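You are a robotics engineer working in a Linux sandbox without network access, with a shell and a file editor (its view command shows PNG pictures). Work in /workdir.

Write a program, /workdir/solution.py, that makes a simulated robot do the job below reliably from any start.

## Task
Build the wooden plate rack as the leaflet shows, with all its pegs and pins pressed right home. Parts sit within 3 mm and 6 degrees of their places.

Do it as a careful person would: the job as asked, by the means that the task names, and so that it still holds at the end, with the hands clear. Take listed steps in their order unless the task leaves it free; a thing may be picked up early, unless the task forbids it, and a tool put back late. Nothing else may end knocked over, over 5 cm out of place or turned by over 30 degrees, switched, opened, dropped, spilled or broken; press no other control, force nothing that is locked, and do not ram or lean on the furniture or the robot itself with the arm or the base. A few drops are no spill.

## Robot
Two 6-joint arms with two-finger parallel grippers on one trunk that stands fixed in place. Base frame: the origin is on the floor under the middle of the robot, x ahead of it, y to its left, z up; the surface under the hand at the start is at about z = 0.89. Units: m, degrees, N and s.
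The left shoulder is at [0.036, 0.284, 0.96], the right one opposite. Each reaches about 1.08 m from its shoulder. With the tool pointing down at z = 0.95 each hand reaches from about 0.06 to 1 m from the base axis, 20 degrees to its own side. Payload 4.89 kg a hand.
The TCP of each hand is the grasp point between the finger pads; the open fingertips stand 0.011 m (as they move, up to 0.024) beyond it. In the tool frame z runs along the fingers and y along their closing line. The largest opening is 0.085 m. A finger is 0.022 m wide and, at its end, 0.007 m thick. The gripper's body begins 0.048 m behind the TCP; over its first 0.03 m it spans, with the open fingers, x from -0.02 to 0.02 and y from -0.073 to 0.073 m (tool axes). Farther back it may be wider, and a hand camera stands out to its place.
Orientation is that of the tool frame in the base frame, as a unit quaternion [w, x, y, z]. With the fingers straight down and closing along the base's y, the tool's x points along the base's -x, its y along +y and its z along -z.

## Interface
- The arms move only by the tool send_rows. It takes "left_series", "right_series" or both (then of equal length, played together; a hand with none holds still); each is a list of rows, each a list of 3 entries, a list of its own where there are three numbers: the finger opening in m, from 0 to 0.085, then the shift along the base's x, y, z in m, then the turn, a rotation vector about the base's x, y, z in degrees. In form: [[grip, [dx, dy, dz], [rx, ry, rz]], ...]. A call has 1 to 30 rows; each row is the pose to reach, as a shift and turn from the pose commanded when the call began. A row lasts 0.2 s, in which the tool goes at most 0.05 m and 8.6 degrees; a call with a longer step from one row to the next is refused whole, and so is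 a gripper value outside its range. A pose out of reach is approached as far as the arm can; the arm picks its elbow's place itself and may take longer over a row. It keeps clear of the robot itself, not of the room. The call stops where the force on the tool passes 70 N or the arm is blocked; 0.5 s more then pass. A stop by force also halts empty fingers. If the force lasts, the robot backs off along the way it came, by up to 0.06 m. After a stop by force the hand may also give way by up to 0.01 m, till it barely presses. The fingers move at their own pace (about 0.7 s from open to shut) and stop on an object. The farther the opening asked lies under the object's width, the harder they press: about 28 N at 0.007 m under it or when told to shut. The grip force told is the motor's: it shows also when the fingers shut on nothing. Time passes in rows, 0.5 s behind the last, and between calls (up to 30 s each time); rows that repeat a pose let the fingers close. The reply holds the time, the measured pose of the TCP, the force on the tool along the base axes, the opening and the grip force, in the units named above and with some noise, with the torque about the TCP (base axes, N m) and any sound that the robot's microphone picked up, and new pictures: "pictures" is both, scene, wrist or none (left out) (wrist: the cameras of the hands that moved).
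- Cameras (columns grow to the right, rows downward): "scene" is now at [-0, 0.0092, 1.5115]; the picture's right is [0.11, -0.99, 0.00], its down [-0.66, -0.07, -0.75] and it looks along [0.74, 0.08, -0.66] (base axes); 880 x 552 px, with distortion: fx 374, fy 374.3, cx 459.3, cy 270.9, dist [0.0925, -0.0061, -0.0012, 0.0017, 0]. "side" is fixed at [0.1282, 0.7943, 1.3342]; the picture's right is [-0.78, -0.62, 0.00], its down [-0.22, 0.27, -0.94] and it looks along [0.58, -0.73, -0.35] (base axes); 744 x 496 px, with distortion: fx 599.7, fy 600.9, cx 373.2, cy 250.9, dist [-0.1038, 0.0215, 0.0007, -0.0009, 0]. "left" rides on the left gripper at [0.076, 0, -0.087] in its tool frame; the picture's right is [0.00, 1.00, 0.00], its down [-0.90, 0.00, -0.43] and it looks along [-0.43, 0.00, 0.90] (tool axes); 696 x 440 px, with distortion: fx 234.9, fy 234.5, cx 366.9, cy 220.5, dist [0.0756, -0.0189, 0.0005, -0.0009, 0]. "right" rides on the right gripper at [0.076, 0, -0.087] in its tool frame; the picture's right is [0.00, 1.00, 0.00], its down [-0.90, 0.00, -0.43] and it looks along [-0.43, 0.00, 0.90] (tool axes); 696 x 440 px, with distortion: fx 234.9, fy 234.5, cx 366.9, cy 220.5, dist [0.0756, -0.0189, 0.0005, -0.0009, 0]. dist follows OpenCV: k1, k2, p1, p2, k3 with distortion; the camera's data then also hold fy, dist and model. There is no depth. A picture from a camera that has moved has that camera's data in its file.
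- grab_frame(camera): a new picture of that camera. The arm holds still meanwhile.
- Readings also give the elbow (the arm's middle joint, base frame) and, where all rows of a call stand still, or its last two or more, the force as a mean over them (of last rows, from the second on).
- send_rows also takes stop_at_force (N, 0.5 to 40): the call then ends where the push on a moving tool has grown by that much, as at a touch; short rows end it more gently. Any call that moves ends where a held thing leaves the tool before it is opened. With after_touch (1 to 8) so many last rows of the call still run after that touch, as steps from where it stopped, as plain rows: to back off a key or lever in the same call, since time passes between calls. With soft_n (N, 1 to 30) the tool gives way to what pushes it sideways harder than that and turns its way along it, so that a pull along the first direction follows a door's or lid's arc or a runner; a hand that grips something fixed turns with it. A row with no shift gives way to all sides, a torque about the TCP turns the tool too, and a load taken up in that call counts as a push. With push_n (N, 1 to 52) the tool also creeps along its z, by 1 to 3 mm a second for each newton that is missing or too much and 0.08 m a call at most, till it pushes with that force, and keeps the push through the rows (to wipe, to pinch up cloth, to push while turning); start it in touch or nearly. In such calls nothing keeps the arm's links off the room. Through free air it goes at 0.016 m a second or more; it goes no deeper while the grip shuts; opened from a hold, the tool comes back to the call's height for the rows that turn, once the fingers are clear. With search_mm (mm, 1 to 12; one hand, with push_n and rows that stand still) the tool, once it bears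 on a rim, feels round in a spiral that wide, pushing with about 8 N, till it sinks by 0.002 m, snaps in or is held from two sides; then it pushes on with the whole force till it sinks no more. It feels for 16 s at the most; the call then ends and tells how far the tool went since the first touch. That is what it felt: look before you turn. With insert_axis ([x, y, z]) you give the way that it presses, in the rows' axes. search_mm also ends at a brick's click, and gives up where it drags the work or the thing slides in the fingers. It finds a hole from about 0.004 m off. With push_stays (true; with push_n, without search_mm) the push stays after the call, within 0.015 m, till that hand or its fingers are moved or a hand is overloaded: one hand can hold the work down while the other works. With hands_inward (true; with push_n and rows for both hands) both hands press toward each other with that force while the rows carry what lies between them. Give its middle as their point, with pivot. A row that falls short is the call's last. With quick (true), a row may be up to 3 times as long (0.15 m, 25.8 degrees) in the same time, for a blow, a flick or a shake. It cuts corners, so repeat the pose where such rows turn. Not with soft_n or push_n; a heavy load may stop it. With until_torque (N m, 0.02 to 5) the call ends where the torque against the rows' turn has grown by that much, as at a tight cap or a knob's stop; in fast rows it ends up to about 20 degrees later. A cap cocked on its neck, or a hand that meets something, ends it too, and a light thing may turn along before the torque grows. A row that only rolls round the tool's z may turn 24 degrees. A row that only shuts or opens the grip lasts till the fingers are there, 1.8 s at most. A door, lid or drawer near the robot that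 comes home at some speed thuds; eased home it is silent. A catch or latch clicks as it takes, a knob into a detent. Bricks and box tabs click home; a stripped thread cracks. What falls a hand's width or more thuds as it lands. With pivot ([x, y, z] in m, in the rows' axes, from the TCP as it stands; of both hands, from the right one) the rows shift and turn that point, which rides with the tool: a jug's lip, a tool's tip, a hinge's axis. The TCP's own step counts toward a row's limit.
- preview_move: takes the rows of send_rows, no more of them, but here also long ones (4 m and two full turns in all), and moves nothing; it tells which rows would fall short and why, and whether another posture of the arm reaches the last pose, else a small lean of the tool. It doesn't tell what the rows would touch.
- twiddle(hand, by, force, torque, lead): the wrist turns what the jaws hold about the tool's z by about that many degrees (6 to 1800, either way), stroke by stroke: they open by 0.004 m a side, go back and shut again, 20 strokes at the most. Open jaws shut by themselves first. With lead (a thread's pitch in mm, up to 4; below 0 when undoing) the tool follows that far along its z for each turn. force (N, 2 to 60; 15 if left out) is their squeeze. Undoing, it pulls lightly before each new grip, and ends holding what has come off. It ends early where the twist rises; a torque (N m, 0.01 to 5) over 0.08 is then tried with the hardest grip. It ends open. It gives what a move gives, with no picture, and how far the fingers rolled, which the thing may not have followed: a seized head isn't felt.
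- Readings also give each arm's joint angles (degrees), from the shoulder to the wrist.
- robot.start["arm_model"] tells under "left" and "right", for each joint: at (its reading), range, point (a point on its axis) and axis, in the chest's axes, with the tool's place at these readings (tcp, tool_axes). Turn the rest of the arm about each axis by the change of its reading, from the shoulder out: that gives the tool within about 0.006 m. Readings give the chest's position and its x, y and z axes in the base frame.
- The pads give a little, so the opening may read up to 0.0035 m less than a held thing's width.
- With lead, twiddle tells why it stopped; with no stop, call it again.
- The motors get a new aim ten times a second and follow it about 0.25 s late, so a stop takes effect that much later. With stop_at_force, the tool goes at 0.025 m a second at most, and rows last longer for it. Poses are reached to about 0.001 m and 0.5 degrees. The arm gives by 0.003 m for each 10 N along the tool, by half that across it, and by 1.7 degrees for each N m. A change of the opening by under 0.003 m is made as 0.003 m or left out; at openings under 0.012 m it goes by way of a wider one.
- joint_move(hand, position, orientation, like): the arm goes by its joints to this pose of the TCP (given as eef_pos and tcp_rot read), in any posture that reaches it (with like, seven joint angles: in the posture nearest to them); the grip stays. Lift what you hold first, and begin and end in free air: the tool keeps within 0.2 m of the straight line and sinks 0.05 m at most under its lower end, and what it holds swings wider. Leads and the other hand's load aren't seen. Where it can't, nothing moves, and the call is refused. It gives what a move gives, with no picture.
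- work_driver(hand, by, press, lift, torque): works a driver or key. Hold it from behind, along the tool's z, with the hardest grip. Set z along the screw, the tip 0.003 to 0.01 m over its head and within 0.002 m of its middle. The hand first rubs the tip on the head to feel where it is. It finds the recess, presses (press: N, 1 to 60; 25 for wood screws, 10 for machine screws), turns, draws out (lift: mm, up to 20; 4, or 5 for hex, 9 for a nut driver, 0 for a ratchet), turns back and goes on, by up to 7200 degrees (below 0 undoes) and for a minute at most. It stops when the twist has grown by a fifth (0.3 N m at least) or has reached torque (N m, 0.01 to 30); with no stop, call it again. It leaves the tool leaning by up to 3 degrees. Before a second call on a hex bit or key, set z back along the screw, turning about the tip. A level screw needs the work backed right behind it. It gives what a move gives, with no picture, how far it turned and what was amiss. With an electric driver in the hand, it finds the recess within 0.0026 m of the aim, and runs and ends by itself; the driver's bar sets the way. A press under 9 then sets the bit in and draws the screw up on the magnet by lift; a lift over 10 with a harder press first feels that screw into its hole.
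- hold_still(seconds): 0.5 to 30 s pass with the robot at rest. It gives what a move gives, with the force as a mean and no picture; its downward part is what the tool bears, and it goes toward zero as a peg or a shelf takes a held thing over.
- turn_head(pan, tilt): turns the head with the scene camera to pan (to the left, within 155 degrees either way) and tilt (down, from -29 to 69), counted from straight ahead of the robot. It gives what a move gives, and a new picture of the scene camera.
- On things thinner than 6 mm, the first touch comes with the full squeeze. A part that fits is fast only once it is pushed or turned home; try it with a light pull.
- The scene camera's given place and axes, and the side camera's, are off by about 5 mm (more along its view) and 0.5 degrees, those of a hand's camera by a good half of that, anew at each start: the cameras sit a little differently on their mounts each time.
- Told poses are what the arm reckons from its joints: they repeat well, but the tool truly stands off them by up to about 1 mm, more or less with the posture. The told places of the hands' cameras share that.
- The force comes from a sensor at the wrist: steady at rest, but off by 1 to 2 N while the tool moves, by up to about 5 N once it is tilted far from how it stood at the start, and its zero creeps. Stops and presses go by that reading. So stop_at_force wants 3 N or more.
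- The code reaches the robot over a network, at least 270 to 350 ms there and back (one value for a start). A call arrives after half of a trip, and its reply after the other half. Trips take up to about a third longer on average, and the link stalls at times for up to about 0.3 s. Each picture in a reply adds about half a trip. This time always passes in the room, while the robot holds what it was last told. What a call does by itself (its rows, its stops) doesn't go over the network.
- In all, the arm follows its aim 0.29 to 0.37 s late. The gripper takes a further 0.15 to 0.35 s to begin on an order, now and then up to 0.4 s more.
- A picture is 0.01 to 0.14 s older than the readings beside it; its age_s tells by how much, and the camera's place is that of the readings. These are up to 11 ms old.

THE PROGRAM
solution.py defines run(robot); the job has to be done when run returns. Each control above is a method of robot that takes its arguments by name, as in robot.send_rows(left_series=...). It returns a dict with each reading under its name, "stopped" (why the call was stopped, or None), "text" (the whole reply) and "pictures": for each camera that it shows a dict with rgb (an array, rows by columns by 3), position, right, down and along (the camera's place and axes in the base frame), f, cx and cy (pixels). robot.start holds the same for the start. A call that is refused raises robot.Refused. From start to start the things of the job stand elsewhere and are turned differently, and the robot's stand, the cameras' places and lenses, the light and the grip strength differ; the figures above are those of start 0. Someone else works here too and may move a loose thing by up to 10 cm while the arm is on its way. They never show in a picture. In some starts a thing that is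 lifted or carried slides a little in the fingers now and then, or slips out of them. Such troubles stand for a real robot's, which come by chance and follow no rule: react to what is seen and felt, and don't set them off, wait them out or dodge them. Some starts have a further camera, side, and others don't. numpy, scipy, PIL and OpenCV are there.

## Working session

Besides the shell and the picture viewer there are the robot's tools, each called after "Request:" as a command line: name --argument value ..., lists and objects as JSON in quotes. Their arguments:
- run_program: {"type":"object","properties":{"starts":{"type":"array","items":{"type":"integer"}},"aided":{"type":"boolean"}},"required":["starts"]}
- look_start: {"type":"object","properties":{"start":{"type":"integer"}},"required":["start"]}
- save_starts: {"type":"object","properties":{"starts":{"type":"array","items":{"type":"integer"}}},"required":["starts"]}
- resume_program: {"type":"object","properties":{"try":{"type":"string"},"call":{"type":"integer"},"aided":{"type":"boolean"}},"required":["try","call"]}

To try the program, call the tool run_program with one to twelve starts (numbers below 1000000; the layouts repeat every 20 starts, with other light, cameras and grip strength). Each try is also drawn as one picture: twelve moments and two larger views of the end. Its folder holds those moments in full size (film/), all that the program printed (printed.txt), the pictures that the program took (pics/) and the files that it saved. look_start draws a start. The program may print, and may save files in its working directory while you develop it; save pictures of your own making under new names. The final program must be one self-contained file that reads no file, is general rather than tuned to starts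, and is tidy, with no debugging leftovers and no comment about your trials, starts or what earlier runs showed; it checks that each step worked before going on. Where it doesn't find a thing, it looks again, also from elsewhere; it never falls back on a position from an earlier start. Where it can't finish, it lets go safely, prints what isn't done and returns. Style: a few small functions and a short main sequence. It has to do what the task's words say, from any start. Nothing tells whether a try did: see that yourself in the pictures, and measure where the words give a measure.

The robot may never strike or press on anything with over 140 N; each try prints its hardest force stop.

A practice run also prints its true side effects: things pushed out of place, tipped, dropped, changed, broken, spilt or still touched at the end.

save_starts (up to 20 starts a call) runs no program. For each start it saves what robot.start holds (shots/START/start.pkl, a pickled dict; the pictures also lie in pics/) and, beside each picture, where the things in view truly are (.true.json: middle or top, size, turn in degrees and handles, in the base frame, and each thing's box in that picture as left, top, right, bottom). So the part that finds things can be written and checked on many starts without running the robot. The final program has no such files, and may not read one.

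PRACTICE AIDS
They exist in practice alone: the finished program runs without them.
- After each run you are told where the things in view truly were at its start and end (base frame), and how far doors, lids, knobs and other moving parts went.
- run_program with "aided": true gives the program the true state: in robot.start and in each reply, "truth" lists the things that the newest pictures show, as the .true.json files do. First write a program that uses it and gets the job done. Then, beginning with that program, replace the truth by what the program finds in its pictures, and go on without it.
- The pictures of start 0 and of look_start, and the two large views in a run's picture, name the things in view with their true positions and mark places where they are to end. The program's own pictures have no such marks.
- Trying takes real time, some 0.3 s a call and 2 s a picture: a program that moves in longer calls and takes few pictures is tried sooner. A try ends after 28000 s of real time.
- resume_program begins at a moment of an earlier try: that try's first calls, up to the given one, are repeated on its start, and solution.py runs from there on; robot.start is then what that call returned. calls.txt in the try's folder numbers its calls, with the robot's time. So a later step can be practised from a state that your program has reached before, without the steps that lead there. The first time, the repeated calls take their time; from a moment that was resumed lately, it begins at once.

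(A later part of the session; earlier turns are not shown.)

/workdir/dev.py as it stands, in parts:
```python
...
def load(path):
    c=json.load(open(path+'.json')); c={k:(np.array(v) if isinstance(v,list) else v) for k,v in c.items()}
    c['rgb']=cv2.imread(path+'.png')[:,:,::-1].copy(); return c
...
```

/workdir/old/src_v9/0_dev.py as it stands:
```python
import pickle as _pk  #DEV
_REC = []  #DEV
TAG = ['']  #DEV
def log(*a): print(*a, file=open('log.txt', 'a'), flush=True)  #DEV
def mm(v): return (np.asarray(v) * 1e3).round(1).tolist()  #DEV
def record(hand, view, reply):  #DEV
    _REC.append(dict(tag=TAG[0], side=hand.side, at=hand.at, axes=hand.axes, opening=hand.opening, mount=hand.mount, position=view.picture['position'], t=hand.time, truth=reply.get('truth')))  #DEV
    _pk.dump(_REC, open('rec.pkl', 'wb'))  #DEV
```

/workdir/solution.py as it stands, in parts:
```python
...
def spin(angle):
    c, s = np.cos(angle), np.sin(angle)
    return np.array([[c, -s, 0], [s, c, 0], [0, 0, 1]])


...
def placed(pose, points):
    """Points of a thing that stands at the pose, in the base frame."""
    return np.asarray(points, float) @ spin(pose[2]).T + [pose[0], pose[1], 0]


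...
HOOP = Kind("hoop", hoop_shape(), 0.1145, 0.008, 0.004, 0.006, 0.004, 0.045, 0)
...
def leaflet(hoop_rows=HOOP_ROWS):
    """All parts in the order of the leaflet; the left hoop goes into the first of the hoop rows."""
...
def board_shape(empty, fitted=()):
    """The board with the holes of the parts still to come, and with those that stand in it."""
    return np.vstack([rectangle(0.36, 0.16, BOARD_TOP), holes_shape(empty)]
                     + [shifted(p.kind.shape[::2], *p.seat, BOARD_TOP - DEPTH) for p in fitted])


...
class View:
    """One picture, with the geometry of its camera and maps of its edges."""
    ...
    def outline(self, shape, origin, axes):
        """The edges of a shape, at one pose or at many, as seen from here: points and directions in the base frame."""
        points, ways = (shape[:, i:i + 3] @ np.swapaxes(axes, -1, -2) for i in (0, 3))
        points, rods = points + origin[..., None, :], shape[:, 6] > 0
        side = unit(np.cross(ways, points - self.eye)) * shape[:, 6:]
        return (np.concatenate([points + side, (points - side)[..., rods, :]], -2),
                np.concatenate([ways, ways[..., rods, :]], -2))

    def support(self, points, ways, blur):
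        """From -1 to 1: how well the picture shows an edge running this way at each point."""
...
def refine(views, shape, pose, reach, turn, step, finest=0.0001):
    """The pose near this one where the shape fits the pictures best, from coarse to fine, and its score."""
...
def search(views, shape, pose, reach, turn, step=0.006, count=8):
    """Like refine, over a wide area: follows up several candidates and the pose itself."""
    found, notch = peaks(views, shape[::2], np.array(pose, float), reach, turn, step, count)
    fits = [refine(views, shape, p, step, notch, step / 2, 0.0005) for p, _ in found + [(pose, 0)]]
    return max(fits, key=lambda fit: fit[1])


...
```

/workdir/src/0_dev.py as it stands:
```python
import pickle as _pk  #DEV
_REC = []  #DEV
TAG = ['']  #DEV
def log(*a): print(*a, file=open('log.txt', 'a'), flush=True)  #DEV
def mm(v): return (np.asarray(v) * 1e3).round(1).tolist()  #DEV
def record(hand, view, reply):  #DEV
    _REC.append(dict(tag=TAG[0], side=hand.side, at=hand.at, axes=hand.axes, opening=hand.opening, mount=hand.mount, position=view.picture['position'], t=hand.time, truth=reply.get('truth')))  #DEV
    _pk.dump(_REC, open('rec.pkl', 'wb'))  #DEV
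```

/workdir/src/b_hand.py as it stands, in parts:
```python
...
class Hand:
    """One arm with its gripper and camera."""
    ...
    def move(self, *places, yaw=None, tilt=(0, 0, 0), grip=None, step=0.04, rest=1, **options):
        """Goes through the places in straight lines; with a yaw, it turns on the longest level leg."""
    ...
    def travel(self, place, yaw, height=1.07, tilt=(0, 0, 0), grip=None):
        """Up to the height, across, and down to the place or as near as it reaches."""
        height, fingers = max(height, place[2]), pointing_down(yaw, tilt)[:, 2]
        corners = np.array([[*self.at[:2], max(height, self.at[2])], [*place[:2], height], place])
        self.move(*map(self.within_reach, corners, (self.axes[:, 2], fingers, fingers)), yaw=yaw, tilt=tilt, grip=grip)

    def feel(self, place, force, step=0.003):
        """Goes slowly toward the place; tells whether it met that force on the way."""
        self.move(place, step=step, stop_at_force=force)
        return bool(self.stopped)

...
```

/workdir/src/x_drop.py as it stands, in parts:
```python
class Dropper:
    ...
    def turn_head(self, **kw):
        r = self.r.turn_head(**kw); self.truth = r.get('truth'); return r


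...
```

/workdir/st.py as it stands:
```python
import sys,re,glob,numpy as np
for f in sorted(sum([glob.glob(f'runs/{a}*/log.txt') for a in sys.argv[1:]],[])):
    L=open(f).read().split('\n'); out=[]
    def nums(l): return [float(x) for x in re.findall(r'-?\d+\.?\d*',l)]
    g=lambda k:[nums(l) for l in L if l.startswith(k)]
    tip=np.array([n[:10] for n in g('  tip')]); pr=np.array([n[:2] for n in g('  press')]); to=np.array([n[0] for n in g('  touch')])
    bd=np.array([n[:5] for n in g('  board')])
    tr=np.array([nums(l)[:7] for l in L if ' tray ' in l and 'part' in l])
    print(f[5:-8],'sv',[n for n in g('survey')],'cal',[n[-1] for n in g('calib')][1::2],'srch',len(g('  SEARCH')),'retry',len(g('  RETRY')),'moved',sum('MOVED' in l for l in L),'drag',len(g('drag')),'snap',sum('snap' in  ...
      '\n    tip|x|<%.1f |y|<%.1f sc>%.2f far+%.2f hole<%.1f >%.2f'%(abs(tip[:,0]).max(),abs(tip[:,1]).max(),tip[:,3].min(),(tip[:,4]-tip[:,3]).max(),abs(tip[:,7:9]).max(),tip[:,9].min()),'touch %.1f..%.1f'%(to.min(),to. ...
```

Request:
run_program --starts '[76,77,78,79,80,81,82,83,84,85,92,93]'

```text
start 76: the program ran to its end; ended at 1033 s after 499 calls; force stops 0; side effects: none; picture: runs/028_start76/film.png
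truly, at the start (base frame, m): plate rack board middle [0.631, 0.137, 0.902], turned 155.0 degrees; steel hoop middle [0.751, 0.429, 0.952], turned -5.0 degrees; steel hoop middle [0.76, -0.195, 0.951], turned 0.0 degrees; steel spoon pot middle [0.748, -0.33, 0.941], turned -90.0 degrees; long peg middle [0.605, 0.508, 0.951], turned -95.0 degrees; long peg middle [0.599, 0.442, 0.951], turned -95.0 degrees; long peg middle [0.594, 0.376, 0.951], turned -95.0 degrees; long peg middle [0.682, 0.501, 0.951], turned -95.0 degrees; long peg middle [0.676, 0.435, 0.951], turned -95.0 degrees; long peg middle [0.67, 0.37, 0.951], turned -95.0 degrees; short peg middle [0.608, -0.134, 0.929], turned -90.0 degrees; short peg middle [0.608, -0.2, 0.929], turned -90.0 degrees; short peg middle [0.608, -0.266, 0.929], turned -90.0 degrees; short peg middle [0.685, -0.134, 0.929], turned -90.0 degrees; green-tipped pin middle [0.685, -0.2, 0.946], turned -90.0 degrees; green-tipped pin middle [0.685, -0.266, 0.946], turned -90.0 degrees
truly, at the end (base frame, m): plate rack board middle [0.612, 0.131, 0.902], turned 155.0 degrees; steel hoop middle [0.759, 0.063, 0.957], turned -25.0 degrees; steel hoop middle [0.554, 0.158, 0.957], turned -24.0 degrees; steel spoon pot middle [0.481, 0.154, 0.946], turned -113.0 degrees; long peg middle [0.744, 0.12, 0.956], turned -115.0 degrees; long peg middle [0.707, 0.038, 0.956], turned -115.0 degrees; long peg middle [0.709, 0.135, 0.956], turned -115.0 degrees; long peg middle [0.672, 0.054, 0.956], turned -115.0 degrees; long peg middle [0.675, 0.151, 0.956], turned -115.0 degrees; long peg middle [0.637, 0.069, 0.956], turned -114.0 degrees; short peg middle [0.64, 0.167, 0.934], turned -115.0 degrees; short peg middle [0.603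, 0.085, 0.934], turned -115.0 degrees; short peg middle [0.606, 0.183, 0.934], turned -115.0 degrees; short peg middle [0.568, 0.101, 0.934], turned -115.0 degrees; green-tipped pin middle [0.54, 0.221, 0.951], turned -115.0 degrees; green-tipped pin middle [0.494, 0.241, 0.951], turned -114.0 degrees
A spoon pot is not in yet; trying again.
A green-tipped pin is not in yet; trying again.
The rack is built.

start 77: the program ran to its end; ended at 976 s after 491 calls; force stops 0; side effects: none; picture: runs/028_start77/film.png
truly, at the start (base frame, m): plate rack board middle [0.519, 0.173, 0.902], turned 1.0 degrees; steel hoop middle [0.649, 0.455, 0.952], turned 2.0 degrees; steel hoop middle [0.66, -0.195, 0.951], turned 0.0 degrees; steel spoon pot middle [0.648, -0.33, 0.941], turned -90.0 degrees; long peg middle [0.495, 0.516, 0.951], turned -88.0 degrees; long peg middle [0.497, 0.45, 0.951], turned -88.0 degrees; long peg middle [0.499, 0.384, 0.951], turned -88.0 degrees; long peg middle [0.572, 0.518, 0.951], turned -88.0 degrees; long peg middle [0.574, 0.452, 0.951], turned -88.0 degrees; long peg middle [0.576, 0.386, 0.951], turned -88.0 degrees; short peg middle [0.508, -0.134, 0.929], turned -90.0 degrees; short peg middle [0.508, -0.2, 0.929], turned -90.0 degrees; short peg middle [0.508, -0.266, 0.929], turned -90.0 degrees; short peg middle [0.585, -0.134, 0.929], turned -90.0 degrees; green-tipped pin middle [0.585, -0.2, 0.946], turned -90.0 degrees; green-tipped pin middle [0.585, -0.266, 0.946], turned -90.0 degrees
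truly, at the end (base frame, m): plate rack board middle [0.487, 0.138, 0.902], turned 1.0 degrees; steel hoop middle [0.55, 0.14, 0.957], turned -179.0 degrees; steel hoop middle [0.327, 0.135, 0.957], turned -179.0 degrees; steel spoon pot middle [0.613, 0.176, 0.946], turned -89.0 degrees; long peg middle [0.362, 0.091, 0.956], turned -88.0 degrees; long peg middle [0.361, 0.181, 0.956], turned -88.0 degrees; long peg middle [0.4, 0.092, 0.956], turned -88.0 degrees; long peg middle [0.399, 0.182, 0.956], turned -89.0 degrees; long peg middle [0.439, 0.092, 0.956], turned -89.0 degrees; long peg middle [0.437, 0.182, 0.956], turned -89.0 degrees; short peg middle [0.476, 0.093, 0.934], turned -89.0 degrees; short peg middle [0.475, 0.183, 0.934], turned -89.0 degrees; short peg middle [0.514, 0.094, 0.934], turned -89.0 degrees; short peg middle [0.513, 0.184, 0.934], turned -89.0 degrees; green-tipped pin middle [0.59, 0.089, 0.951], turned -89.0 degrees; green-tipped pin middle [0.641, 0.09, 0.951], turned -89.0 degrees
The rack is built.

start 78: the program ran to its end; ended at 1019 s after 492 calls; force stops 0; side effects: none; picture: runs/028_start78/film.png
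truly, at the start (base frame, m): plate rack board middle [0.584, 0.024, 0.902], turned 155.0 degrees; steel hoop middle [0.71, 0.396, 0.952], turned 2.0 degrees; steel hoop middle [0.71, -0.245, 0.951], turned 0.0 degrees; steel spoon pot middle [0.698, -0.38, 0.941], turned -90.0 degrees; long peg middle [0.556, 0.458, 0.951], turned -88.0 degrees; long peg middle [0.558, 0.392, 0.951], turned -88.0 degrees; long peg middle [0.56, 0.326, 0.951], turned -88.0 degrees; long peg middle [0.633, 0.46, 0.951], turned -88.0 degrees; long peg middle [0.635, 0.394, 0.951], turned -88.0 degrees; long peg middle [0.637, 0.328, 0.951], turned -88.0 degrees; short peg middle [0.558, -0.184, 0.929], turned -90.0 degrees; short peg middle [0.558, -0.25, 0.929], turned -90.0 degrees; short peg middle [0.558, -0.316, 0.929], turned -90.0 degrees; short peg middle [0.635, -0.184, 0.929], turned -90.0 degrees; green-tipped pin middle [0.635, -0.25, 0.946], turned -90.0 degrees; green-tipped pin middle [0.635, -0.316, 0.946], turned -90.0 degrees
truly, at the end (base frame, m): plate rack board middle [0.567, 0.033, 0.902], turned 154.0 degrees; steel hoop middle [0.713, -0.038, 0.957], turned -26.0 degrees; steel hoop middle [0.509, 0.06, 0.957], turned -26.0 degrees; steel spoon pot middle [0.437, 0.058, 0.946], turned -115.0 degrees; long peg middle [0.699, 0.019, 0.956], turned -142.0 degrees; long peg middle [0.66, -0.062, 0.956], turned -116.0 degrees; long peg middle [0.665, 0.036, 0.956], turned -116.0 degrees; long peg middle [0.626, -0.046, 0.956], turned -116.0 degrees; long peg middle [0.631, 0.052, 0.956], turned -116.0 degrees; long peg middle [0.592, -0.029, 0.956], turned -116.0 degrees; short peg middle [0.596, 0.068, 0.934], turned -116.0 degrees; short peg middle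 [0.558, -0.013, 0.934], turned -115.0 degrees; short peg middle [0.562, 0.085, 0.934], turned -116.0 degrees; short peg middle [0.523, 0.004, 0.934], turned -115.0 degrees; green-tipped pin middle [0.497, 0.124, 0.951], turned -124.0 degrees; green-tipped pin middle [0.452, 0.145, 0.951], turned -116.0 degrees
A hoop sits 6 mm off in the fingers; allowing for that.
A hoop sits 6 mm off in the fingers; allowing for that.
The rack is built.

start 79: the program ran to its end; ended at 1051 s after 486 calls; force stops 0; side effects: none; picture: runs/028_start79/film.png
truly, at the start (base frame, m): plate rack board middle [0.604, 0.059, 0.902], turned -87.0 degrees; steel hoop middle [0.688, 0.374, 0.952], turned -5.0 degrees; steel hoop middle [0.71, -0.245, 0.951], turned 0.0 degrees; steel spoon pot middle [0.698, -0.38, 0.941], turned -90.0 degrees; long peg middle [0.543, 0.454, 0.951], turned -95.0 degrees; long peg middle [0.537, 0.388, 0.951], turned -95.0 degrees; long peg middle [0.531, 0.322, 0.951], turned -95.0 degrees; long peg middle [0.62, 0.446, 0.951], turned -95.0 degrees; long peg middle [0.613, 0.381, 0.951], turned -95.0 degrees; long peg middle [0.607, 0.315, 0.951], turned -95.0 degrees; short peg middle [0.558, -0.184, 0.929], turned -90.0 degrees; short peg middle [0.558, -0.25, 0.929], turned -90.0 degrees; short peg middle [0.558, -0.316, 0.929], turned -90.0 degrees; short peg middle [0.635, -0.184, 0.929], turned -90.0 degrees; green-tipped pin middle [0.635, -0.25, 0.946], turned -90.0 degrees; green-tipped pin middle [0.635, -0.316, 0.946], turned -90.0 degrees
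truly, at the end (base frame, m): plate rack board middle [0.604, 0.059, 0.902], turned -87.0 degrees; steel hoop middle [0.597, 0.221, 0.957], turned -87.0 degrees; steel hoop middle [0.607, -0.005, 0.957], turned -88.0 degrees; steel spoon pot middle [0.644, -0.067, 0.946], turned -177.0 degrees; long peg middle [0.554, 0.182, 0.956], turned -178.0 degrees; long peg middle [0.644, 0.186, 0.956], turned -178.0 degrees; long peg middle [0.556, 0.144, 0.956], turned -178.0 degrees; long peg middle [0.645, 0.148, 0.956], turned -178.0 degrees; long peg middle [0.557, 0.106, 0.956], turned -178.0 degrees; long peg middle [0.647, 0.11, 0.956], turned -178.0 degrees; short peg middle [0.559, 0.068, 0.934], turned -177.0 degrees; short peg middle [0.649, 0.072, 0.934], turned -177.0 degrees; short peg middle [0.561, 0.03, 0.934], turned -178.0 degrees; short peg middle [0.651, 0.034, 0.934], turned -178.0 degrees; green-tipped pin middle [0.557, -0.046, 0.951], turned -177.0 degrees; green-tipped pin middle [0.56, -0.097, 0.951], turned -177.0 degrees
The rack is built.

start 80: the program ran to its end; ended at 977 s after 495 calls; force stops 0; side effects: none; picture: runs/028_start80/film.png
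truly, at the start (base frame, m): plate rack board middle [0.68, 0.107, 0.902], turned -13.0 degrees; steel hoop middle [0.785, 0.433, 0.952], turned -6.0 degrees; steel hoop middle [0.81, -0.195, 0.951], turned 0.0 degrees; steel spoon pot middle [0.798, -0.33, 0.941], turned -90.0 degrees; long peg middle [0.64, 0.514, 0.951], turned -96.0 degrees; long peg middle [0.633, 0.448, 0.951], turned -96.0 degrees; long peg middle [0.627, 0.382, 0.951], turned -96.0 degrees; long peg middle [0.717, 0.506, 0.951], turned -96.0 degrees; long peg middle [0.71, 0.44, 0.951], turned -96.0 degrees; long peg middle [0.703, 0.375, 0.951], turned -96.0 degrees; short peg middle [0.658, -0.134, 0.929], turned -90.0 degrees; short peg middle [0.658, -0.2, 0.929], turned -90.0 degrees; short peg middle [0.658, -0.266, 0.929], turned -90.0 degrees; short peg middle [0.735, -0.134, 0.929], turned -90.0 degrees; green-tipped pin middle [0.735, -0.2, 0.946], turned -90.0 degrees; green-tipped pin middle [0.735, -0.266, 0.946], turned -90.0 degrees
truly, at the end (base frame, m): plate rack board middle [0.582, 0.055, 0.902], turned -13.0 degrees; steel hoop middle [0.645, 0.041, 0.957], turned -13.0 degrees; steel hoop middle [0.424, 0.09, 0.957], turned -13.0 degrees; steel spoon pot middle [0.714, 0.059, 0.946], turned -103.0 degrees; long peg middle [0.45, 0.038, 0.956], turned -103.0 degrees; long peg middle [0.47, 0.126, 0.956], turned -103.0 degrees; long peg middle [0.488, 0.03, 0.956], turned -103.0 degrees; long peg middle [0.507, 0.118, 0.956], turned -103.0 degrees; long peg middle [0.525, 0.022, 0.956], turned -102.0 degrees; long peg middle [0.544, 0.109, 0.956], turned -103.0 degrees; short peg middle [0.562, 0.013, 0.934], turned -103.0 degrees; short peg middle [0.582,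 0.101, 0.934], turned -103.0 degrees; short peg middle [0.599, 0.005, 0.934], turned -103.0 degrees; short peg middle [0.619, 0.093, 0.934], turned -103.0 degrees; green-tipped pin middle [0.671, -0.019, 0.951], turned -102.0 degrees; green-tipped pin middle [0.72, -0.029, 0.951], turned -102.0 degrees
The rack is built.

start 81: the program ran to its end; ended at 1007 s after 485 calls; force stops 0; side effects: none; picture: runs/028_start81/film.png
truly, at the start (base frame, m): plate rack board middle [0.505, 0.096, 0.902], turned -16.0 degrees; steel hoop middle [0.63, 0.409, 0.952], turned -11.0 degrees; steel hoop middle [0.66, -0.195, 0.951], turned 0.0 degrees; steel spoon pot middle [0.648, -0.33, 0.941], turned -90.0 degrees; long peg middle [0.494, 0.504, 0.951], turned -101.0 degrees; long peg middle [0.481, 0.439, 0.951], turned -101.0 degrees; long peg middle [0.468, 0.374, 0.951], turned -101.0 degrees; long peg middle [0.57, 0.489, 0.951], turned -101.0 degrees; long peg middle [0.557, 0.424, 0.951], turned -101.0 degrees; long peg middle [0.544, 0.359, 0.951], turned -101.0 degrees; short peg middle [0.508, -0.134, 0.929], turned -90.0 degrees; short peg middle [0.508, -0.2, 0.929], turned -90.0 degrees; short peg middle [0.508, -0.266, 0.929], turned -90.0 degrees; short peg middle [0.585, -0.134, 0.929], turned -90.0 degrees; green-tipped pin middle [0.585, -0.2, 0.946], turned -90.0 degrees; green-tipped pin middle [0.585, -0.266, 0.946], turned -90.0 degrees
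truly, at the end (base frame, m): plate rack board middle [0.505, 0.096, 0.902], turned -16.0 degrees; steel hoop middle [0.566, 0.077, 0.957], turned -16.0 degrees; steel hoop middle [0.349, 0.141, 0.957], turned -16.0 degrees; steel spoon pot middle [0.637, 0.093, 0.946], turned -106.0 degrees; long peg middle [0.372, 0.087, 0.956], turned -107.0 degrees; long peg middle [0.397, 0.174, 0.956], turned -106.0 degrees; long peg middle [0.408, 0.077, 0.956], turned -105.0 degrees; long peg middle [0.434, 0.163, 0.956], turned -106.0 degrees; long peg middle [0.445, 0.066, 0.956], turned -106.0 degrees; long peg middle [0.47, 0.152, 0.956], turned -106.0 degrees; short peg middle [0.481, 0.055, 0.934], turned -106.0 degrees; short peg middle [0.506, 0.142, 0.934], turned -106.0 degrees; short peg middle [0.518, 0.045, 0.934], turned -106.0 degrees; short peg middle [0.543, 0.131, 0.934], turned -106.0 degrees; green-tipped pin middle [0.589, 0.017, 0.951], turned -106.0 degrees; green-tipped pin middle [0.637, 0.003, 0.951], turned -106.0 degrees
The rack is built.

start 82: the program ran to its end; ended at 1080 s after 506 calls; force stops 0; side effects: none; picture: runs/028_start82/film.png
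truly, at the start (base frame, m): plate rack board middle [0.609, -0.042, 0.902], turned -166.0 degrees; steel hoop middle [0.74, 0.26, 0.952], turned -14.0 degrees; steel hoop middle [0.76, -0.345, 0.951], turned 0.0 degrees; steel spoon pot middle [0.748, -0.48, 0.941], turned -90.0 degrees; long peg middle [0.608, 0.36, 0.951], turned -104.0 degrees; long peg middle [0.593, 0.296, 0.951], turned -104.0 degrees; long peg middle [0.577, 0.232, 0.951], turned -104.0 degrees; long peg middle [0.683, 0.342, 0.951], turned -104.0 degrees; long peg middle [0.667, 0.278, 0.951], turned -104.0 degrees; long peg middle [0.652, 0.214, 0.951], turned -104.0 degrees; short peg middle [0.608, -0.284, 0.929], turned -90.0 degrees; short peg middle [0.608, -0.35, 0.929], turned -90.0 degrees; short peg middle [0.608, -0.416, 0.929], turned -90.0 degrees; short peg middle [0.685, -0.284, 0.929], turned -90.0 degrees; green-tipped pin middle [0.685, -0.35, 0.946], turned -90.0 degrees; green-tipped pin middle [0.685, -0.416, 0.946], turned -90.0 degrees
truly, at the end (base frame, m): plate rack board middle [0.585, -0.019, 0.902], turned -171.0 degrees; steel hoop middle [0.745, 0.006, 0.957], turned -171.0 degrees; steel hoop middle [0.522, -0.03, 0.957], turned -171.0 degrees; steel spoon pot middle [0.463, -0.074, 0.946], turned -81.0 degrees; long peg middle [0.701, 0.045, 0.956], turned -81.0 degrees; long peg middle [0.715, -0.044, 0.956], turned -81.0 degrees; long peg middle [0.663, 0.039, 0.956], turned -100.0 degrees; long peg middle [0.678, -0.05, 0.956], turned -81.0 degrees; long peg middle [0.626, 0.033, 0.956], turned -66.0 degrees; long peg middle [0.64, -0.056, 0.956], turned -81.0 degrees; short peg middle [0.588, 0.027, 0.934], turned -81.0 degrees; short peg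 middle [0.603, -0.062, 0.934], turned -80.0 degrees; short peg middle [0.551, 0.021, 0.934], turned -80.0 degrees; short peg middle [0.565, -0.068, 0.934], turned -81.0 degrees; green-tipped pin middle [0.475, 0.016, 0.951], turned -78.0 degrees; green-tipped pin middle [0.425, 0.008, 0.951], turned -81.0 degrees
A spoon pot sits 4 mm off in the fingers; allowing for that.
The rack is built.

start 83: the program ran to its end; ended at 1038 s after 509 calls; force stops 0; side effects: none; picture: runs/028_start83/film.png
truly, at the start (base frame, m): plate rack board middle [0.592, -0.051, 0.902], turned -173.0 degrees; steel hoop middle [0.732, 0.36, 0.952], turned 9.0 degrees; steel hoop middle [0.76, -0.295, 0.951], turned 0.0 degrees; steel spoon pot middle [0.748, -0.43, 0.941], turned -90.0 degrees; long peg middle [0.572, 0.402, 0.951], turned -81.0 degrees; long peg middle [0.582, 0.337, 0.951], turned -81.0 degrees; long peg middle [0.592, 0.272, 0.951], turned -81.0 degrees; long peg middle [0.648, 0.414, 0.951], turned -81.0 degrees; long peg middle [0.658, 0.349, 0.951], turned -81.0 degrees; long peg middle [0.668, 0.283, 0.951], turned -81.0 degrees; short peg middle [0.608, -0.234, 0.929], turned -90.0 degrees; short peg middle [0.608, -0.3, 0.929], turned -90.0 degrees; short peg middle [0.608, -0.366, 0.929], turned -90.0 degrees; short peg middle [0.685, -0.234, 0.929], turned -90.0 degrees; green-tipped pin middle [0.685, -0.3, 0.946], turned -90.0 degrees; green-tipped pin middle [0.685, -0.366, 0.946], turned -90.0 degrees
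truly, at the end (base frame, m): plate rack board middle [0.565, -0.035, 0.902], turned -176.0 degrees; steel hoop middle [0.726, -0.022, 0.957], turned -176.0 degrees; steel hoop middle [0.501, -0.04, 0.957], turned -176.0 degrees; steel spoon pot middle [0.439, -0.079, 0.946], turned -86.0 degrees; long peg middle [0.686, 0.019, 0.956], turned -86.0 degrees; long peg middle [0.693, -0.07, 0.956], turned -86.0 degrees; long peg middle [0.648, 0.016, 0.956], turned -86.0 degrees; long peg middle [0.655, -0.073, 0.956], turned -85.0 degrees; long peg middle [0.61, 0.013, 0.956], turned -85.0 degrees; long peg middle [0.617, -0.076, 0.956], turned -86.0 degrees; short peg middle [0.572, 0.01, 0.934], turned -86.0 degrees; short peg middle [0.579, -0.079, 0.934], turned -86.0 degrees; short peg middle [0.534, 0.007, 0.934], turned -85.0 degrees; short peg middle [0.542, -0.082, 0.934], turned -85.0 degrees; green-tipped pin middle [0.458, 0.008, 0.951], turned -85.0 degrees; green-tipped pin middle [0.408, 0.005, 0.951], turned -85.0 degrees
A long peg is not in yet; trying again.
The rack is built.

start 84: the program ran to its end; ended at 972 s after 486 calls; force stops 0; side effects: none; picture: runs/028_start84/film.png
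truly, at the start (base frame, m): plate rack board middle [0.54, 0.097, 0.902], turned -14.0 degrees; steel hoop middle [0.683, 0.373, 0.952], turned -5.0 degrees; steel hoop middle [0.71, -0.245, 0.951], turned 0.0 degrees; steel spoon pot middle [0.698, -0.38, 0.941], turned -90.0 degrees; long peg middle [0.537, 0.451, 0.951], turned -95.0 degrees; long peg middle [0.531, 0.385, 0.951], turned -95.0 degrees; long peg middle [0.526, 0.319, 0.951], turned -95.0 degrees; long peg middle [0.613, 0.444, 0.951], turned -95.0 degrees; long peg middle [0.608, 0.379, 0.951], turned -95.0 degrees; long peg middle [0.603, 0.313, 0.951], turned -95.0 degrees; short peg middle [0.558, -0.184, 0.929], turned -90.0 degrees; short peg middle [0.558, -0.25, 0.929], turned -90.0 degrees; short peg middle [0.558, -0.316, 0.929], turned -90.0 degrees; short peg middle [0.635, -0.184, 0.929], turned -90.0 degrees; green-tipped pin middle [0.635, -0.25, 0.946], turned -90.0 degrees; green-tipped pin middle [0.635, -0.316, 0.946], turned -90.0 degrees
truly, at the end (base frame, m): plate rack board middle [0.54, 0.097, 0.902], turned -14.0 degrees; steel hoop middle [0.602, 0.082, 0.957], turned -14.0 degrees; steel hoop middle [0.383, 0.135, 0.957], turned -14.0 degrees; steel spoon pot middle [0.672, 0.1, 0.946], turned -104.0 degrees; long peg middle [0.408, 0.083, 0.956], turned -104.0 degrees; long peg middle [0.429, 0.17, 0.956], turned -104.0 degrees; long peg middle [0.445, 0.074, 0.956], turned -103.0 degrees; long peg middle [0.466, 0.161, 0.956], turned -103.0 degrees; long peg middle [0.482, 0.065, 0.956], turned -104.0 degrees; long peg middle [0.503, 0.152, 0.956], turned -103.0 degrees; short peg middle [0.519, 0.056, 0.934], turned -103.0 degrees; short peg middle [0.54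, 0.144, 0.934], turned -104.0 degrees; short peg middle [0.556, 0.047, 0.934], turned -103.0 degrees; short peg middle [0.577, 0.135, 0.934], turned -104.0 degrees; green-tipped pin middle [0.628, 0.023, 0.951], turned -103.0 degrees; green-tipped pin middle [0.677, 0.011, 0.951], turned -105.0 degrees
The rack is built.

start 85: the program ran to its end; ended at 942 s after 482 calls; force stops 0; side effects: none; picture: runs/028_start85/film.png
truly, at the start (base frame, m): plate rack board middle [0.495, 0.027, 0.902], turned 2.0 degrees; steel hoop middle [0.637, 0.348, 0.952], turned 2.0 degrees; steel hoop middle [0.66, -0.295, 0.951], turned 0.0 degrees; steel spoon pot middle [0.648, -0.43, 0.941], turned -90.0 degrees; long peg middle [0.483, 0.408, 0.951], turned -88.0 degrees; long peg middle [0.485, 0.342, 0.951], turned -88.0 degrees; long peg middle [0.488, 0.276, 0.951], turned -88.0 degrees; long peg middle [0.559, 0.411, 0.951], turned -88.0 degrees; long peg middle [0.562, 0.345, 0.951], turned -88.0 degrees; long peg middle [0.565, 0.279, 0.951], turned -88.0 degrees; short peg middle [0.508, -0.234, 0.929], turned -90.0 degrees; short peg middle [0.508, -0.3, 0.929], turned -90.0 degrees; short peg middle [0.508, -0.366, 0.929], turned -90.0 degrees; short peg middle [0.585, -0.234, 0.929], turned -90.0 degrees; green-tipped pin middle [0.585, -0.3, 0.946], turned -90.0 degrees; green-tipped pin middle [0.585, -0.366, 0.946], turned -90.0 degrees
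truly, at the end (base frame, m): plate rack board middle [0.495, 0.027, 0.902], turned 2.0 degrees; steel hoop middle [0.559, 0.029, 0.957], turned -178.0 degrees; steel hoop middle [0.333, 0.02, 0.957], turned -178.0 degrees; steel spoon pot middle [0.621, 0.067, 0.946], turned -87.0 degrees; long peg middle [0.372, -0.023, 0.956], turned -87.0 degrees; long peg middle [0.368, 0.067, 0.956], turned -88.0 degrees; long peg middle [0.41, -0.022, 0.956], turned -88.0 degrees; long peg middle [0.406, 0.068, 0.956], turned -87.0 degrees; long peg middle [0.448, -0.02, 0.956], turned -88.0 degrees; long peg middle [0.444, 0.07, 0.956], turned -87.0 degrees; short peg middle [0.486, -0.019, 0.934], turned -88.0 degrees; short peg middle [0.482, 0.071, 0.934], turned -88.0 degrees; short peg middle [0.524, -0.017, 0.934], turned -88.0 degrees; short peg middle [0.52, 0.073, 0.934], turned -87.0 degrees; green-tipped pin middle [0.6, -0.021, 0.951], turned -88.0 degrees; green-tipped pin middle [0.65, -0.019, 0.951], turned -88.0 degrees
The rack is built.

start 92: the program ran to its end; ended at 987 s after 484 calls; force stops 0; side effects: none; picture: runs/028_start92/film.png
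truly, at the start (base frame, m): plate rack board middle [0.541, 0.085, 0.902], turned -2.0 degrees; steel hoop middle [0.621, 0.329, 0.952], turned 5.0 degrees; steel hoop middle [0.66, -0.295, 0.951], turned 0.0 degrees; steel spoon pot middle [0.648, -0.43, 0.941], turned -90.0 degrees; long peg middle [0.464, 0.381, 0.951], turned -85.0 degrees; long peg middle [0.47, 0.316, 0.951], turned -85.0 degrees; long peg middle [0.476, 0.25, 0.951], turned -85.0 degrees; long peg middle [0.54, 0.388, 0.951], turned -85.0 degrees; long peg middle [0.546, 0.323, 0.951], turned -85.0 degrees; long peg middle [0.552, 0.257, 0.951], turned -85.0 degrees; short peg middle [0.508, -0.234, 0.929], turned -90.0 degrees; short peg middle [0.508, -0.3, 0.929], turned -90.0 degrees; short peg middle [0.508, -0.366, 0.929], turned -90.0 degrees; short peg middle [0.585, -0.234, 0.929], turned -90.0 degrees; green-tipped pin middle [0.585, -0.3, 0.946], turned -90.0 degrees; green-tipped pin middle [0.585, -0.366, 0.946], turned -90.0 degrees
truly, at the end (base frame, m): plate rack board middle [0.541, 0.085, 0.902], turned -2.0 degrees; steel hoop middle [0.605, 0.082, 0.957], turned -2.0 degrees; steel hoop middle [0.379, 0.092, 0.957], turned -2.0 degrees; steel spoon pot middle [0.671, 0.114, 0.946], turned -92.0 degrees; long peg middle [0.414, 0.046, 0.956], turned -92.0 degrees; long peg middle [0.418, 0.136, 0.956], turned -92.0 degrees; long peg middle [0.452, 0.044, 0.956], turned -92.0 degrees; long peg middle [0.456, 0.134, 0.956], turned -92.0 degrees; long peg middle [0.49, 0.042, 0.956], turned -93.0 degrees; long peg middle [0.494, 0.132, 0.956], turned -93.0 degrees; short peg middle [0.528, 0.041, 0.934], turned -93.0 degrees; short peg middle [0.532, 0.131, 0.934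], turned -92.0 degrees; short peg middle [0.566, 0.039, 0.934], turned -93.0 degrees; short peg middle [0.57, 0.129, 0.934], turned -92.0 degrees; green-tipped pin middle [0.642, 0.029, 0.951], turned -112.0 degrees; green-tipped pin middle [0.692, 0.027, 0.951], turned -93.0 degrees
The rack is built.

start 93: the program ran to its end; ended at 1034 s after 494 calls; force stops 0; side effects: none; picture: runs/028_start93/film.png
truly, at the start (base frame, m): plate rack board middle [0.558, 0.057, 0.902], turned 28.0 degrees; steel hoop middle [0.677, 0.369, 0.952], turned 7.0 degrees; steel hoop middle [0.71, -0.245, 0.951], turned 0.0 degrees; steel spoon pot middle [0.698, -0.38, 0.941], turned -90.0 degrees; long peg middle [0.518, 0.415, 0.951], turned -83.0 degrees; long peg middle [0.526, 0.349, 0.951], turned -83.0 degrees; long peg middle [0.535, 0.284, 0.951], turned -83.0 degrees; long peg middle [0.594, 0.425, 0.951], turned -83.0 degrees; long peg middle [0.603, 0.359, 0.951], turned -83.0 degrees; long peg middle [0.611, 0.294, 0.951], turned -83.0 degrees; short peg middle [0.558, -0.184, 0.929], turned -90.0 degrees; short peg middle [0.558, -0.25, 0.929], turned -90.0 degrees; short peg middle [0.558, -0.316, 0.929], turned -90.0 degrees; short peg middle [0.635, -0.184, 0.929], turned -90.0 degrees; green-tipped pin middle [0.635, -0.25, 0.946], turned -90.0 degrees; green-tipped pin middle [0.635, -0.316, 0.946], turned -90.0 degrees
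truly, at the end (base frame, m): plate rack board middle [0.546, 0.037, 0.902], turned 28.0 degrees; steel hoop middle [0.602, 0.067, 0.957], turned -152.0 degrees; steel hoop middle [0.402, -0.039, 0.957], turned -152.0 degrees; steel spoon pot middle [0.643, 0.127, 0.946], turned -62.0 degrees; long peg middle [0.456, -0.061, 0.956], turned -62.0 degrees; long peg middle [0.414, 0.018, 0.956], turned -63.0 degrees; long peg middle [0.49, -0.043, 0.956], turned -62.0 degrees; long peg middle [0.448, 0.036, 0.956], turned -62.0 degrees; long peg middle [0.523, -0.026, 0.956], turned -62.0 degrees; long peg middle [0.481, 0.054, 0.956], turned -61.0 degrees; short peg middle [0.557, -0.008, 0.934], turned -62.0 degrees; short peg middle [0.515, 0.072, 0.934], turned -61.0 degrees; short peg middle [0.591, 0.01, 0.934], turned -62.0 degrees; short peg middle [0.548, 0.09, 0.934], turned -62.0 degrees; green-tipped pin middle [0.661, 0.04, 0.951], turned -62.0 degrees; green-tipped pin middle [0.705, 0.063, 0.951], turned -62.0 degrees
The rack is built.
```

```bash
cd /workdir && python3 st.py 028; grep -A8 "^hoop" runs/028_start77/log.txt | cut -c1-150 | head -22; for s in 76 83; do echo == $s; grep -B7 -A1 RETRY runs/028_start$s/log.txt | cut -c1-170; done; grep -h "yaw" runs/028*/log.txt | tr '\n' ' '
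```

```text
028_start76 sv [[0.54, 0.38, 0.43]] cal [0.19] srch 3 retry 2 moved 2 drag 1 snap 12 thud 0 
    tip|x|<1.3 |y|<0.6 sc>0.08 far+0.01 hole<1.0 >0.35 touch -0.5..0.2 proud -0.2..1.2 board>0.13 0.30 tray>0.32 part>0.32
028_start77 sv [[0.61, 0.37, 0.49]] cal [0.23] srch 3 retry 0 moved 0 drag 1 snap 12 thud 0 
    tip|x|<1.2 |y|<1.1 sc>0.18 far+0.00 hole<1.0 >0.38 touch -0.4..0.3 proud -0.1..1.2 board>0.19 0.30 tray>0.34 part>0.32
028_start78 sv [[0.56, 0.37, 0.48]] cal [0.26] srch 3 retry 0 moved 0 drag 1 snap 12 thud 0 
    tip|x|<1.6 |y|<0.6 sc>0.14 far+0.00 hole<0.7 >0.36 touch -0.4..5.8 proud -0.4..1.2 board>0.13 0.30 tray>0.36 part>0.36
028_start79 sv [[0.53, 0.36, 0.42]] cal [0.17] srch 5 retry 0 moved 0 drag 0 snap 12 thud 0 
    tip|x|<2.3 |y|<0.4 sc>0.22 far+0.00 hole<1.1 >0.41 touch -0.2..0.1 proud -0.2..1.3 board>0.18 0.31 tray>0.38 part>0.40
028_start80 sv [[0.48, 0.31, 0.44]] cal [0.17] srch 2 retry 0 moved 0 drag 1 snap 12 thud 0 
    tip|x|<1.1 |y|<1.3 sc>0.12 far+0.00 hole<0.7 >0.44 touch -0.4..0.2 proud -0.1..1.2 board>0.18 0.28 tray>0.34 part>0.36
028_start81 sv [[0.44, 0.39, 0.4]] cal [0.16] srch 1 retry 0 moved 0 drag 0 snap 12 thud 0 
    tip|x|<1.4 |y|<1.7 sc>0.21 far+0.00 hole<0.6 >0.38 touch -0.2..0.3 proud -0.4..0.9 board>0.18 0.29 tray>0.39 part>0.37
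028_start82 sv [[0.45, 0.36, 0.43]] cal [0.14] srch 6 retry 0 moved 2 drag 2 snap 12 thud 0 
    tip|x|<1.8 |y|<1.1 sc>0.19 far+0.00 hole<0.9 >0.37 touch -3.9..0.6 proud -0.7..0.8 board>0.15 0.32 tray>0.37 part>0.36
028_start83 sv [[0.42, 0.34, 0.41]] cal [0.15] srch 2 retry 1 moved 1 drag 1 snap 12 thud 0 
    tip|x|<2.2 |y|<0.6 sc>0.12 far+0.01 hole<1.4 >0.28 touch -0.4..0.3 proud -0.5..0.6 board>0.11 0.30 tray>0.35 part>0.36
028_start84 sv [[0.4, 0.3, 0.38]] cal [0.25] srch 2 retry 0 moved 0 drag 0 snap 12 thud 0 
    tip|x|<1.9 |y|<0.7 sc>0.17 far+0.00 hole<0.6 >0.36 touch -0.3..0.4 proud -0.8..0.6 board>0.16 0.27 tray>0.35 part>0.29
028_start85 sv [[0.56, 0.35, 0.42]] cal [0.15] srch 3 retry 0 moved 0 drag 0 snap 12 thud 0 
    tip|x|<0.7 |y|<1.7 sc>0.17 far+0.00 hole<1.1 >0.38 touch -0.2..0.4 proud -0.9..0.4 board>0.17 0.27 tray>0.37 part>0.35
028_start92 sv [[0.58, 0.4, 0.42]] cal [0.15] srch 4 retry 0 moved 0 drag 0 snap 12 thud 0 
    tip|x|<1.7 |y|<0.8 sc>0.09 far+0.00 hole<0.8 >0.37 touch -0.5..0.7 proud -0.7..0.7 board>0.16 0.23 tray>0.33 part>0.33
028_start93 sv [[0.59, 0.38, 0.44]] cal [0.15] srch 4 retry 0 moved 0 drag 1 snap 12 thud 0 
    tip|x|<1.2 |y|<0.6 sc>0.18 far+0.00 hole<0.9 >0.38 touch -0.4..0.2 proud -0.0..1.7 board>0.19 0.28 tray>0.38 part>0.36
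hoop tray [0.0, -0.1] 0.0 0.54 part [0, 0] 0.32 slack [-0.4, 0.9, 0.0]
  hover [0.1, -0.7] 0.33 hoop
  board [-3.2, 0.9] 0.15 0.44 0.50 
  tip [0.3, -0.2, 111.2] 0.28 0.28 far [0.0, 0.0] hole [1.0, 0.2] 0.46
  touch True 0.3 [1.0, 0.7, 0.5]
  tip [0.2, -0.6, 110.9] 0.28 0.28 far [0.0, 0.0] hole [-0.1, 0.0] 0.46
  in 16.1 xy [-0.3, 0.1] [0.8, 0.5, 1.5] True
  pushed 16.1 [0.8, 0.5, 1.5]
  press -0.1 -0.1 [0.0, 0.4, 1.4]
hoop tray [-0.6, -0.5] 0.1 0.52 part [0, 0] 0.36 slack [1.3, -0.8, 0.0]
  hover [-0.5, 0.8] 0.35 hoop
  board [2.3, -1.6] -0.14 0.44 0.43 
  tip [0.3, 1.1, 110.5] 0.30 0.30 far [0.0, 0.0] hole [0.7, 0.7] 0.39
  touch True -0.2 [0.5, -0.7, 0.9]
  tip [0.2, 0.8, 110.7] 0.29 0.29 far [0.0, 0.0] hole [-0.7, -0.1] 0.38
  in 16.2 xy [0.2, 1.0] [0.8, -0.3, 0.2] True
  pushed 16.2 [0.8, -0.3, 0.2]
  press 0.3 0.3 [0.4, -0.3, 1.3]
== 76
  in 16.1 xy [0.4, -0.0] [-1.0, -0.7, -0.1] True
  pushed 16.1 [-1.0, -0.7, -0.1]
  press -0.1 -0.1 [-0.2, 0.0, 0.4]
spoon pot tray [-1.9, 2.6] 0.1 0.43 part [0, 0] 0.52 slack [0.7, -0.3, 0.0]
  yaw 0.0
  hover [0.3, -0.1] 0.44 spoon pot
  board [1.6, 2.5] 0.85 0.13 0.33 MOVED
  RETRY
  board [-0.2, -0.7] -0.21 0.13 0.34 
--
  tip [-1.2, 0.6, 75.3] 0.22 0.22 far [0.0, 0.0] hole [0.0, 0.0] 0.56
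  in 16.1 xy [-0.2, 0.5] [-0.7, 0.3, 0.2] True
  pushed 16.1 [-0.7, 0.3, 0.2]
  press 1.2 1.2 [0.5, 0.4, 0.0]
green-tipped pin tray [0.7, 0.0] 0.0 0.58 part [0, 0] 0.47 slack [0.9, -0.1, 0.0]
  hover [-0.3, -0.1] 0.50 green-tipped pin
  board [-2.0, -1.7] -1.01 0.20 0.37 MOVED
  RETRY
  board [0.7, 0.4] 0.28 0.20 0.37 
== 83
  hover [-0.5, -0.3] 0.47 long peg
  board [-0.1, -0.4] 0.0 0.40 0.46 
  tip [1.0, -0.0, 100.8] 0.12 0.13 far [3.3, 0.0] hole [-0.1, 0.1] 0.72
  touch True 0.2 [-0.1, 0.1, 0.7]
  tip [2.2, -0.0, 100.6] 0.14 0.14 far [0.0, 0.0] hole [0.1, 0.3] 0.72
  in 0.1 xy [-0.1, 0.1] [-0.3, 0.5, 0.7] True
  pushed 0.1 [-0.3, 0.5, 0.7]
  RETRY
  board [0.0, -0.1] 0.0 0.41 0.46 
  yaw 0.0   yaw 0.0   yaw 0.0   yaw 0.0   yaw 0.0   yaw 0.0   yaw 0.0   yaw 0.0   yaw 0.0   yaw 0.0   yaw 0.0   yaw 0.0 
```

```bash
cd /workdir && tail -3 runs/028_start77/calls.txt; cp solution.py /tmp/dev_v10.py; cat src/0_dev.py src/a_vision.py src/b_hand.py > solution.py; cat >> solution.py <<'E'


def run(robot):
    def show(tag):
        t = robot.turn_head(pan=0, tilt=47)['truth']
        print(tag, [(x['centre'], x.get('tilt')) for x in t if 'hoop' in x['name'] or 'board' in x['name']])
        return t
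    t = show('end')
    print([x for x in t if 'hoop' in x['name']][0])
    hand = Hand(robot, 'right')
    for u in (0.325,):
        for way in (-1, 1, -1, 1):
            top = np.array([u, 0.135, 1.0095 + 0.0232 - 0.006])
            start = top - [way * 0.022, 0, 0]
            hand.travel(start + [0, 0, 0.03], yaw=np.pi / 2, height=1.1, grip=0.0)
            hand.move(start, step=0.01)
            hand.feel(top + [way * 0.005, 0, 0], 3, 0.001)
            print('pushed to', mm(hand.at), hand.force)
            show('held')
            hand.move(start, step=0.002)
            hand.move(start + [0, 0, 0.06])
            show('after %d' % way)
E
```

```text
489 969.2 s send_rows
490 971.1 s send_rows
491 976.2 s send_rows
```

Request:
resume_program --try "028_start77" --call 491 --aided true

```text
start 77: the program ran to its end; ended at 1044 s after 29 calls; force stops 0; side effects: none; picture: runs/029_start77/film.png
truly, at the start (base frame, m): plate rack board middle [0.519, 0.173, 0.902], turned 1.0 degrees; steel hoop middle [0.649, 0.455, 0.952], turned 2.0 degrees; steel hoop middle [0.66, -0.195, 0.951], turned 0.0 degrees; steel spoon pot middle [0.648, -0.33, 0.941], turned -90.0 degrees; long peg middle [0.495, 0.516, 0.951], turned -88.0 degrees; long peg middle [0.497, 0.45, 0.951], turned -88.0 degrees; long peg middle [0.499, 0.384, 0.951], turned -88.0 degrees; long peg middle [0.572, 0.518, 0.951], turned -88.0 degrees; long peg middle [0.574, 0.452, 0.951], turned -88.0 degrees; long peg middle [0.576, 0.386, 0.951], turned -88.0 degrees; short peg middle [0.508, -0.134, 0.929], turned -90.0 degrees; short peg middle [0.508, -0.2, 0.929], turned -90.0 degrees; short peg middle [0.508, -0.266, 0.929], turned -90.0 degrees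; short peg middle [0.585, -0.134, 0.929], turned -90.0 degrees; green-tipped pin middle [0.585, -0.2, 0.946], turned -90.0 degrees; green-tipped pin middle [0.585, -0.266, 0.946], turned -90.0 degrees
truly, at the end (base frame, m): plate rack board middle [0.487, 0.138, 0.902], turned 1.0 degrees; steel hoop middle [0.55, 0.14, 0.957], turned -179.0 degrees; steel hoop middle [0.327, 0.135, 0.957], turned -179.0 degrees; steel spoon pot middle [0.613, 0.176, 0.946], turned -89.0 degrees; long peg middle [0.362, 0.091, 0.956], turned -88.0 degrees; long peg middle [0.361, 0.181, 0.956], turned -88.0 degrees; long peg middle [0.4, 0.092, 0.956], turned -88.0 degrees; long peg middle [0.399, 0.182, 0.956], turned -89.0 degrees; long peg middle [0.439, 0.092, 0.956], turned -89.0 degrees; long peg middle [0.437, 0.182, 0.956], turned -89.0 degrees; short peg middle [0.476, 0.093, 0.934], turned -89.0 degrees; short peg middle [0.475, 0.183, 0.934], turned -89.0 degrees; short peg middle [0.514, 0.094, 0.934], turned -89.0 degrees; short peg middle [0.513, 0.184, 0.934], turned -89.0 degrees; green-tipped pin middle [0.59, 0.089, 0.951], turned -89.0 degrees; green-tipped pin middle [0.641, 0.09, 0.951], turned -89.0 degrees
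end [([0.487, 0.138, 0.902], 0), ([0.55, 0.14, 0.957], 0), ([0.327, 0.135, 0.957], 3)]
{'name': 'steel hoop', 'centre': [0.55, 0.14, 0.957], 'size': [0.008, 0.1, 0.115], 'yaw': -179.0, 'tilt': 0, 'foot_top_z': [0.899, 1.014]}
pushed to [331.3, 135.5, 1027.2] [3.3, -0.3, -0.4]
held [([0.487, 0.138, 0.902], 0), ([0.55, 0.14, 0.957], 0), ([0.32, 0.135, 0.957], 5)]
after -1 [([0.486, 0.138, 0.902], 0), ([0.55, 0.14, 0.957], 0), ([0.322, 0.135, 0.957], 3)]
pushed to [319.2, 135.1, 1026.9] [-2.3, -0.7, 0.0]
held [([0.487, 0.138, 0.902], 0), ([0.55, 0.14, 0.957], 0), ([0.329, 0.135, 0.957], 5)]
after 1 [([0.487, 0.138, 0.902], 0), ([0.55, 0.14, 0.957], 0), ([0.327, 0.135, 0.957], 3)]
pushed to [331.7, 135.2, 1026.6] [2.9, 0.0, -0.3]
held [([0.487, 0.138, 0.902], 0), ([0.55, 0.14, 0.957], 0), ([0.321, 0.135, 0.957], 5)]
after -1 [([0.487, 0.138, 0.902], 0), ([0.55, 0.14, 0.957], 0), ([0.322, 0.135, 0.957], 3)]
pushed to [319.3, 134.9, 1026.9] [-2.1, -0.7, -0.1]
held [([0.487, 0.138, 0.902], 0), ([0.55, 0.14, 0.957], 0), ([0.329, 0.135, 0.957], 5)]
after 1 [([0.487, 0.138, 0.902], 0), ([0.55, 0.14, 0.957], 0), ([0.327, 0.135, 0.957], 3)]
```

```bash
cd /workdir && cp /tmp/dev_v10.py solution.py && cat > lean.py <<'E'
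import sys,glob,numpy as np,keep_v9 as S
from dev import load
from multiprocessing import Pool
from scipy.spatial.transform import Rotation
def one(d):
    fs=sorted(glob.glob(d+'/pics/*_scene.png'))[-3:]; out=[]; board=None
    P=S.leaflet()
    for f in fs:
        v=[S.View(load(f[:-4]))]
        sh=S.board_shape(P[13:],P[:10])
        board,sc=S.search(v,sh,(0.6,0.03,0),0.3,np.pi,0.008,20) if board is None else (board,0)
        board,sc=S.refine(v,sh,board,0.003,0.01,0.001)
        row=[]
        for u in S.HOOP_ROWS:
            best=[]
            for a in np.arange(-5,5.1,0.5):
                ax=S.spin(board[2])@Rotation.from_euler('y',a,degrees=True).as_matrix()
                p,w=v[0].outline(S.HOOP.shape,S.placed(board,[u,0,0.899]),ax)
                best.append((v[0].support(p[None],w[None],0).mean(),a))
            row.append(max(best)[1])
        out.append(row)
    return d,round(float(sc),2),np.array(out).T.tolist()
if __name__=='__main__':
    with Pool(4) as p:
        for r in p.imap(one,sorted(sum([glob.glob(f'runs/{a}_*') for a in sys.argv[1:]],[]))): print(*r)
E
nproc; timeout 560 python3 lean.py 026 027 028
```

```text
2
runs/026_start66 0.28 [[1.5, 2.0, 2.0], [0.0, 0.0, 0.0]]
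runs/026_start67 0.3 [[0.0, 3.0, 4.0], [-2.5, -2.0, -2.0]]
runs/026_start68 0.4 [[-1.0, -1.0, -1.0], [1.0, 1.0, 1.0]]
runs/026_start69 0.35 [[-1.0, -0.5, -0.5], [0.0, 0.0, 0.0]]
runs/026_start70 0.34 [[0.5, 0.0, 0.0], [0.0, 0.0, 0.0]]
runs/026_start71 0.33 [[-0.5, -1.0, -1.0], [5.0, 5.0, 5.0]]
runs/026_start72 0.37 [[-0.5, 0.5, 0.0], [0.5, 0.5, 0.0]]
runs/026_start73 0.32 [[0.0, 0.0, -0.5], [2.5, 2.5, 2.5]]
runs/026_start74 0.34 [[0.0, -0.5, -0.5], [-1.5, -1.5, -2.0]]
runs/026_start75 0.27 [[-0.5, -0.5, -0.5], [1.5, 1.5, 1.5]]
runs/027_start67 0.3 [[3.0, 3.0, 3.0], [-2.0, -2.0, -2.0]]
runs/027_start70 0.34 [[0.0, 0.0, 0.0], [0.0, 0.0, 0.0]]
runs/027_start72 0.37 [[-0.5, 0.0, 0.5], [0.5, 0.0, 0.5]]
runs/027_start73 0.33 [[0.5, 0.5, 0.0], [3.0, 3.0, 3.0]]
runs/027_start74 0.33 [[0.0, 0.0, 0.0], [-2.0, -2.0, -2.0]]
runs/028_start76 0.37 [[0.0, 0.0, 0.0], [1.5, 1.5, 1.5]]
runs/028_start77 0.39 [[-0.5, 0.0, 0.0], [2.5, 2.5, 3.0]]
runs/028_start78 0.41 [[0.0, 0.0, 0.0], [-0.5, -0.5, -0.5]]
runs/028_start79 0.36 [[-1.0, -1.0, -1.0], [1.5, 1.0, 1.0]]
runs/028_start80 0.33 [[1.0, 1.5, 1.5], [-1.0, -1.0, -1.0]]
runs/028_start81 0.34 [[1.5, 1.5, 2.5], [-2.0, -2.0, -1.0]]
runs/028_start82 0.33 [[0.5, 1.0, 1.0], [2.5, 2.5, 4.5]]
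runs/028_start83 0.32 [[1.5, 1.5, 1.5], [5.0, 5.0, 5.0]]
runs/028_start84 0.31 [[2.0, 1.5, 2.0], [-1.5, -1.5, -0.5]]
runs/028_start85 0.27 [[3.0, 4.0, 3.0], [0.0, 0.0, 0.0]]
runs/028_start92 0.31 [[-0.5, 1.0, 1.0], [-1.0, -1.0, -0.5]]
runs/028_start93 0.39 [[0.5, 0.5, 0.5], [1.5, 1.5, 1.0]]
```

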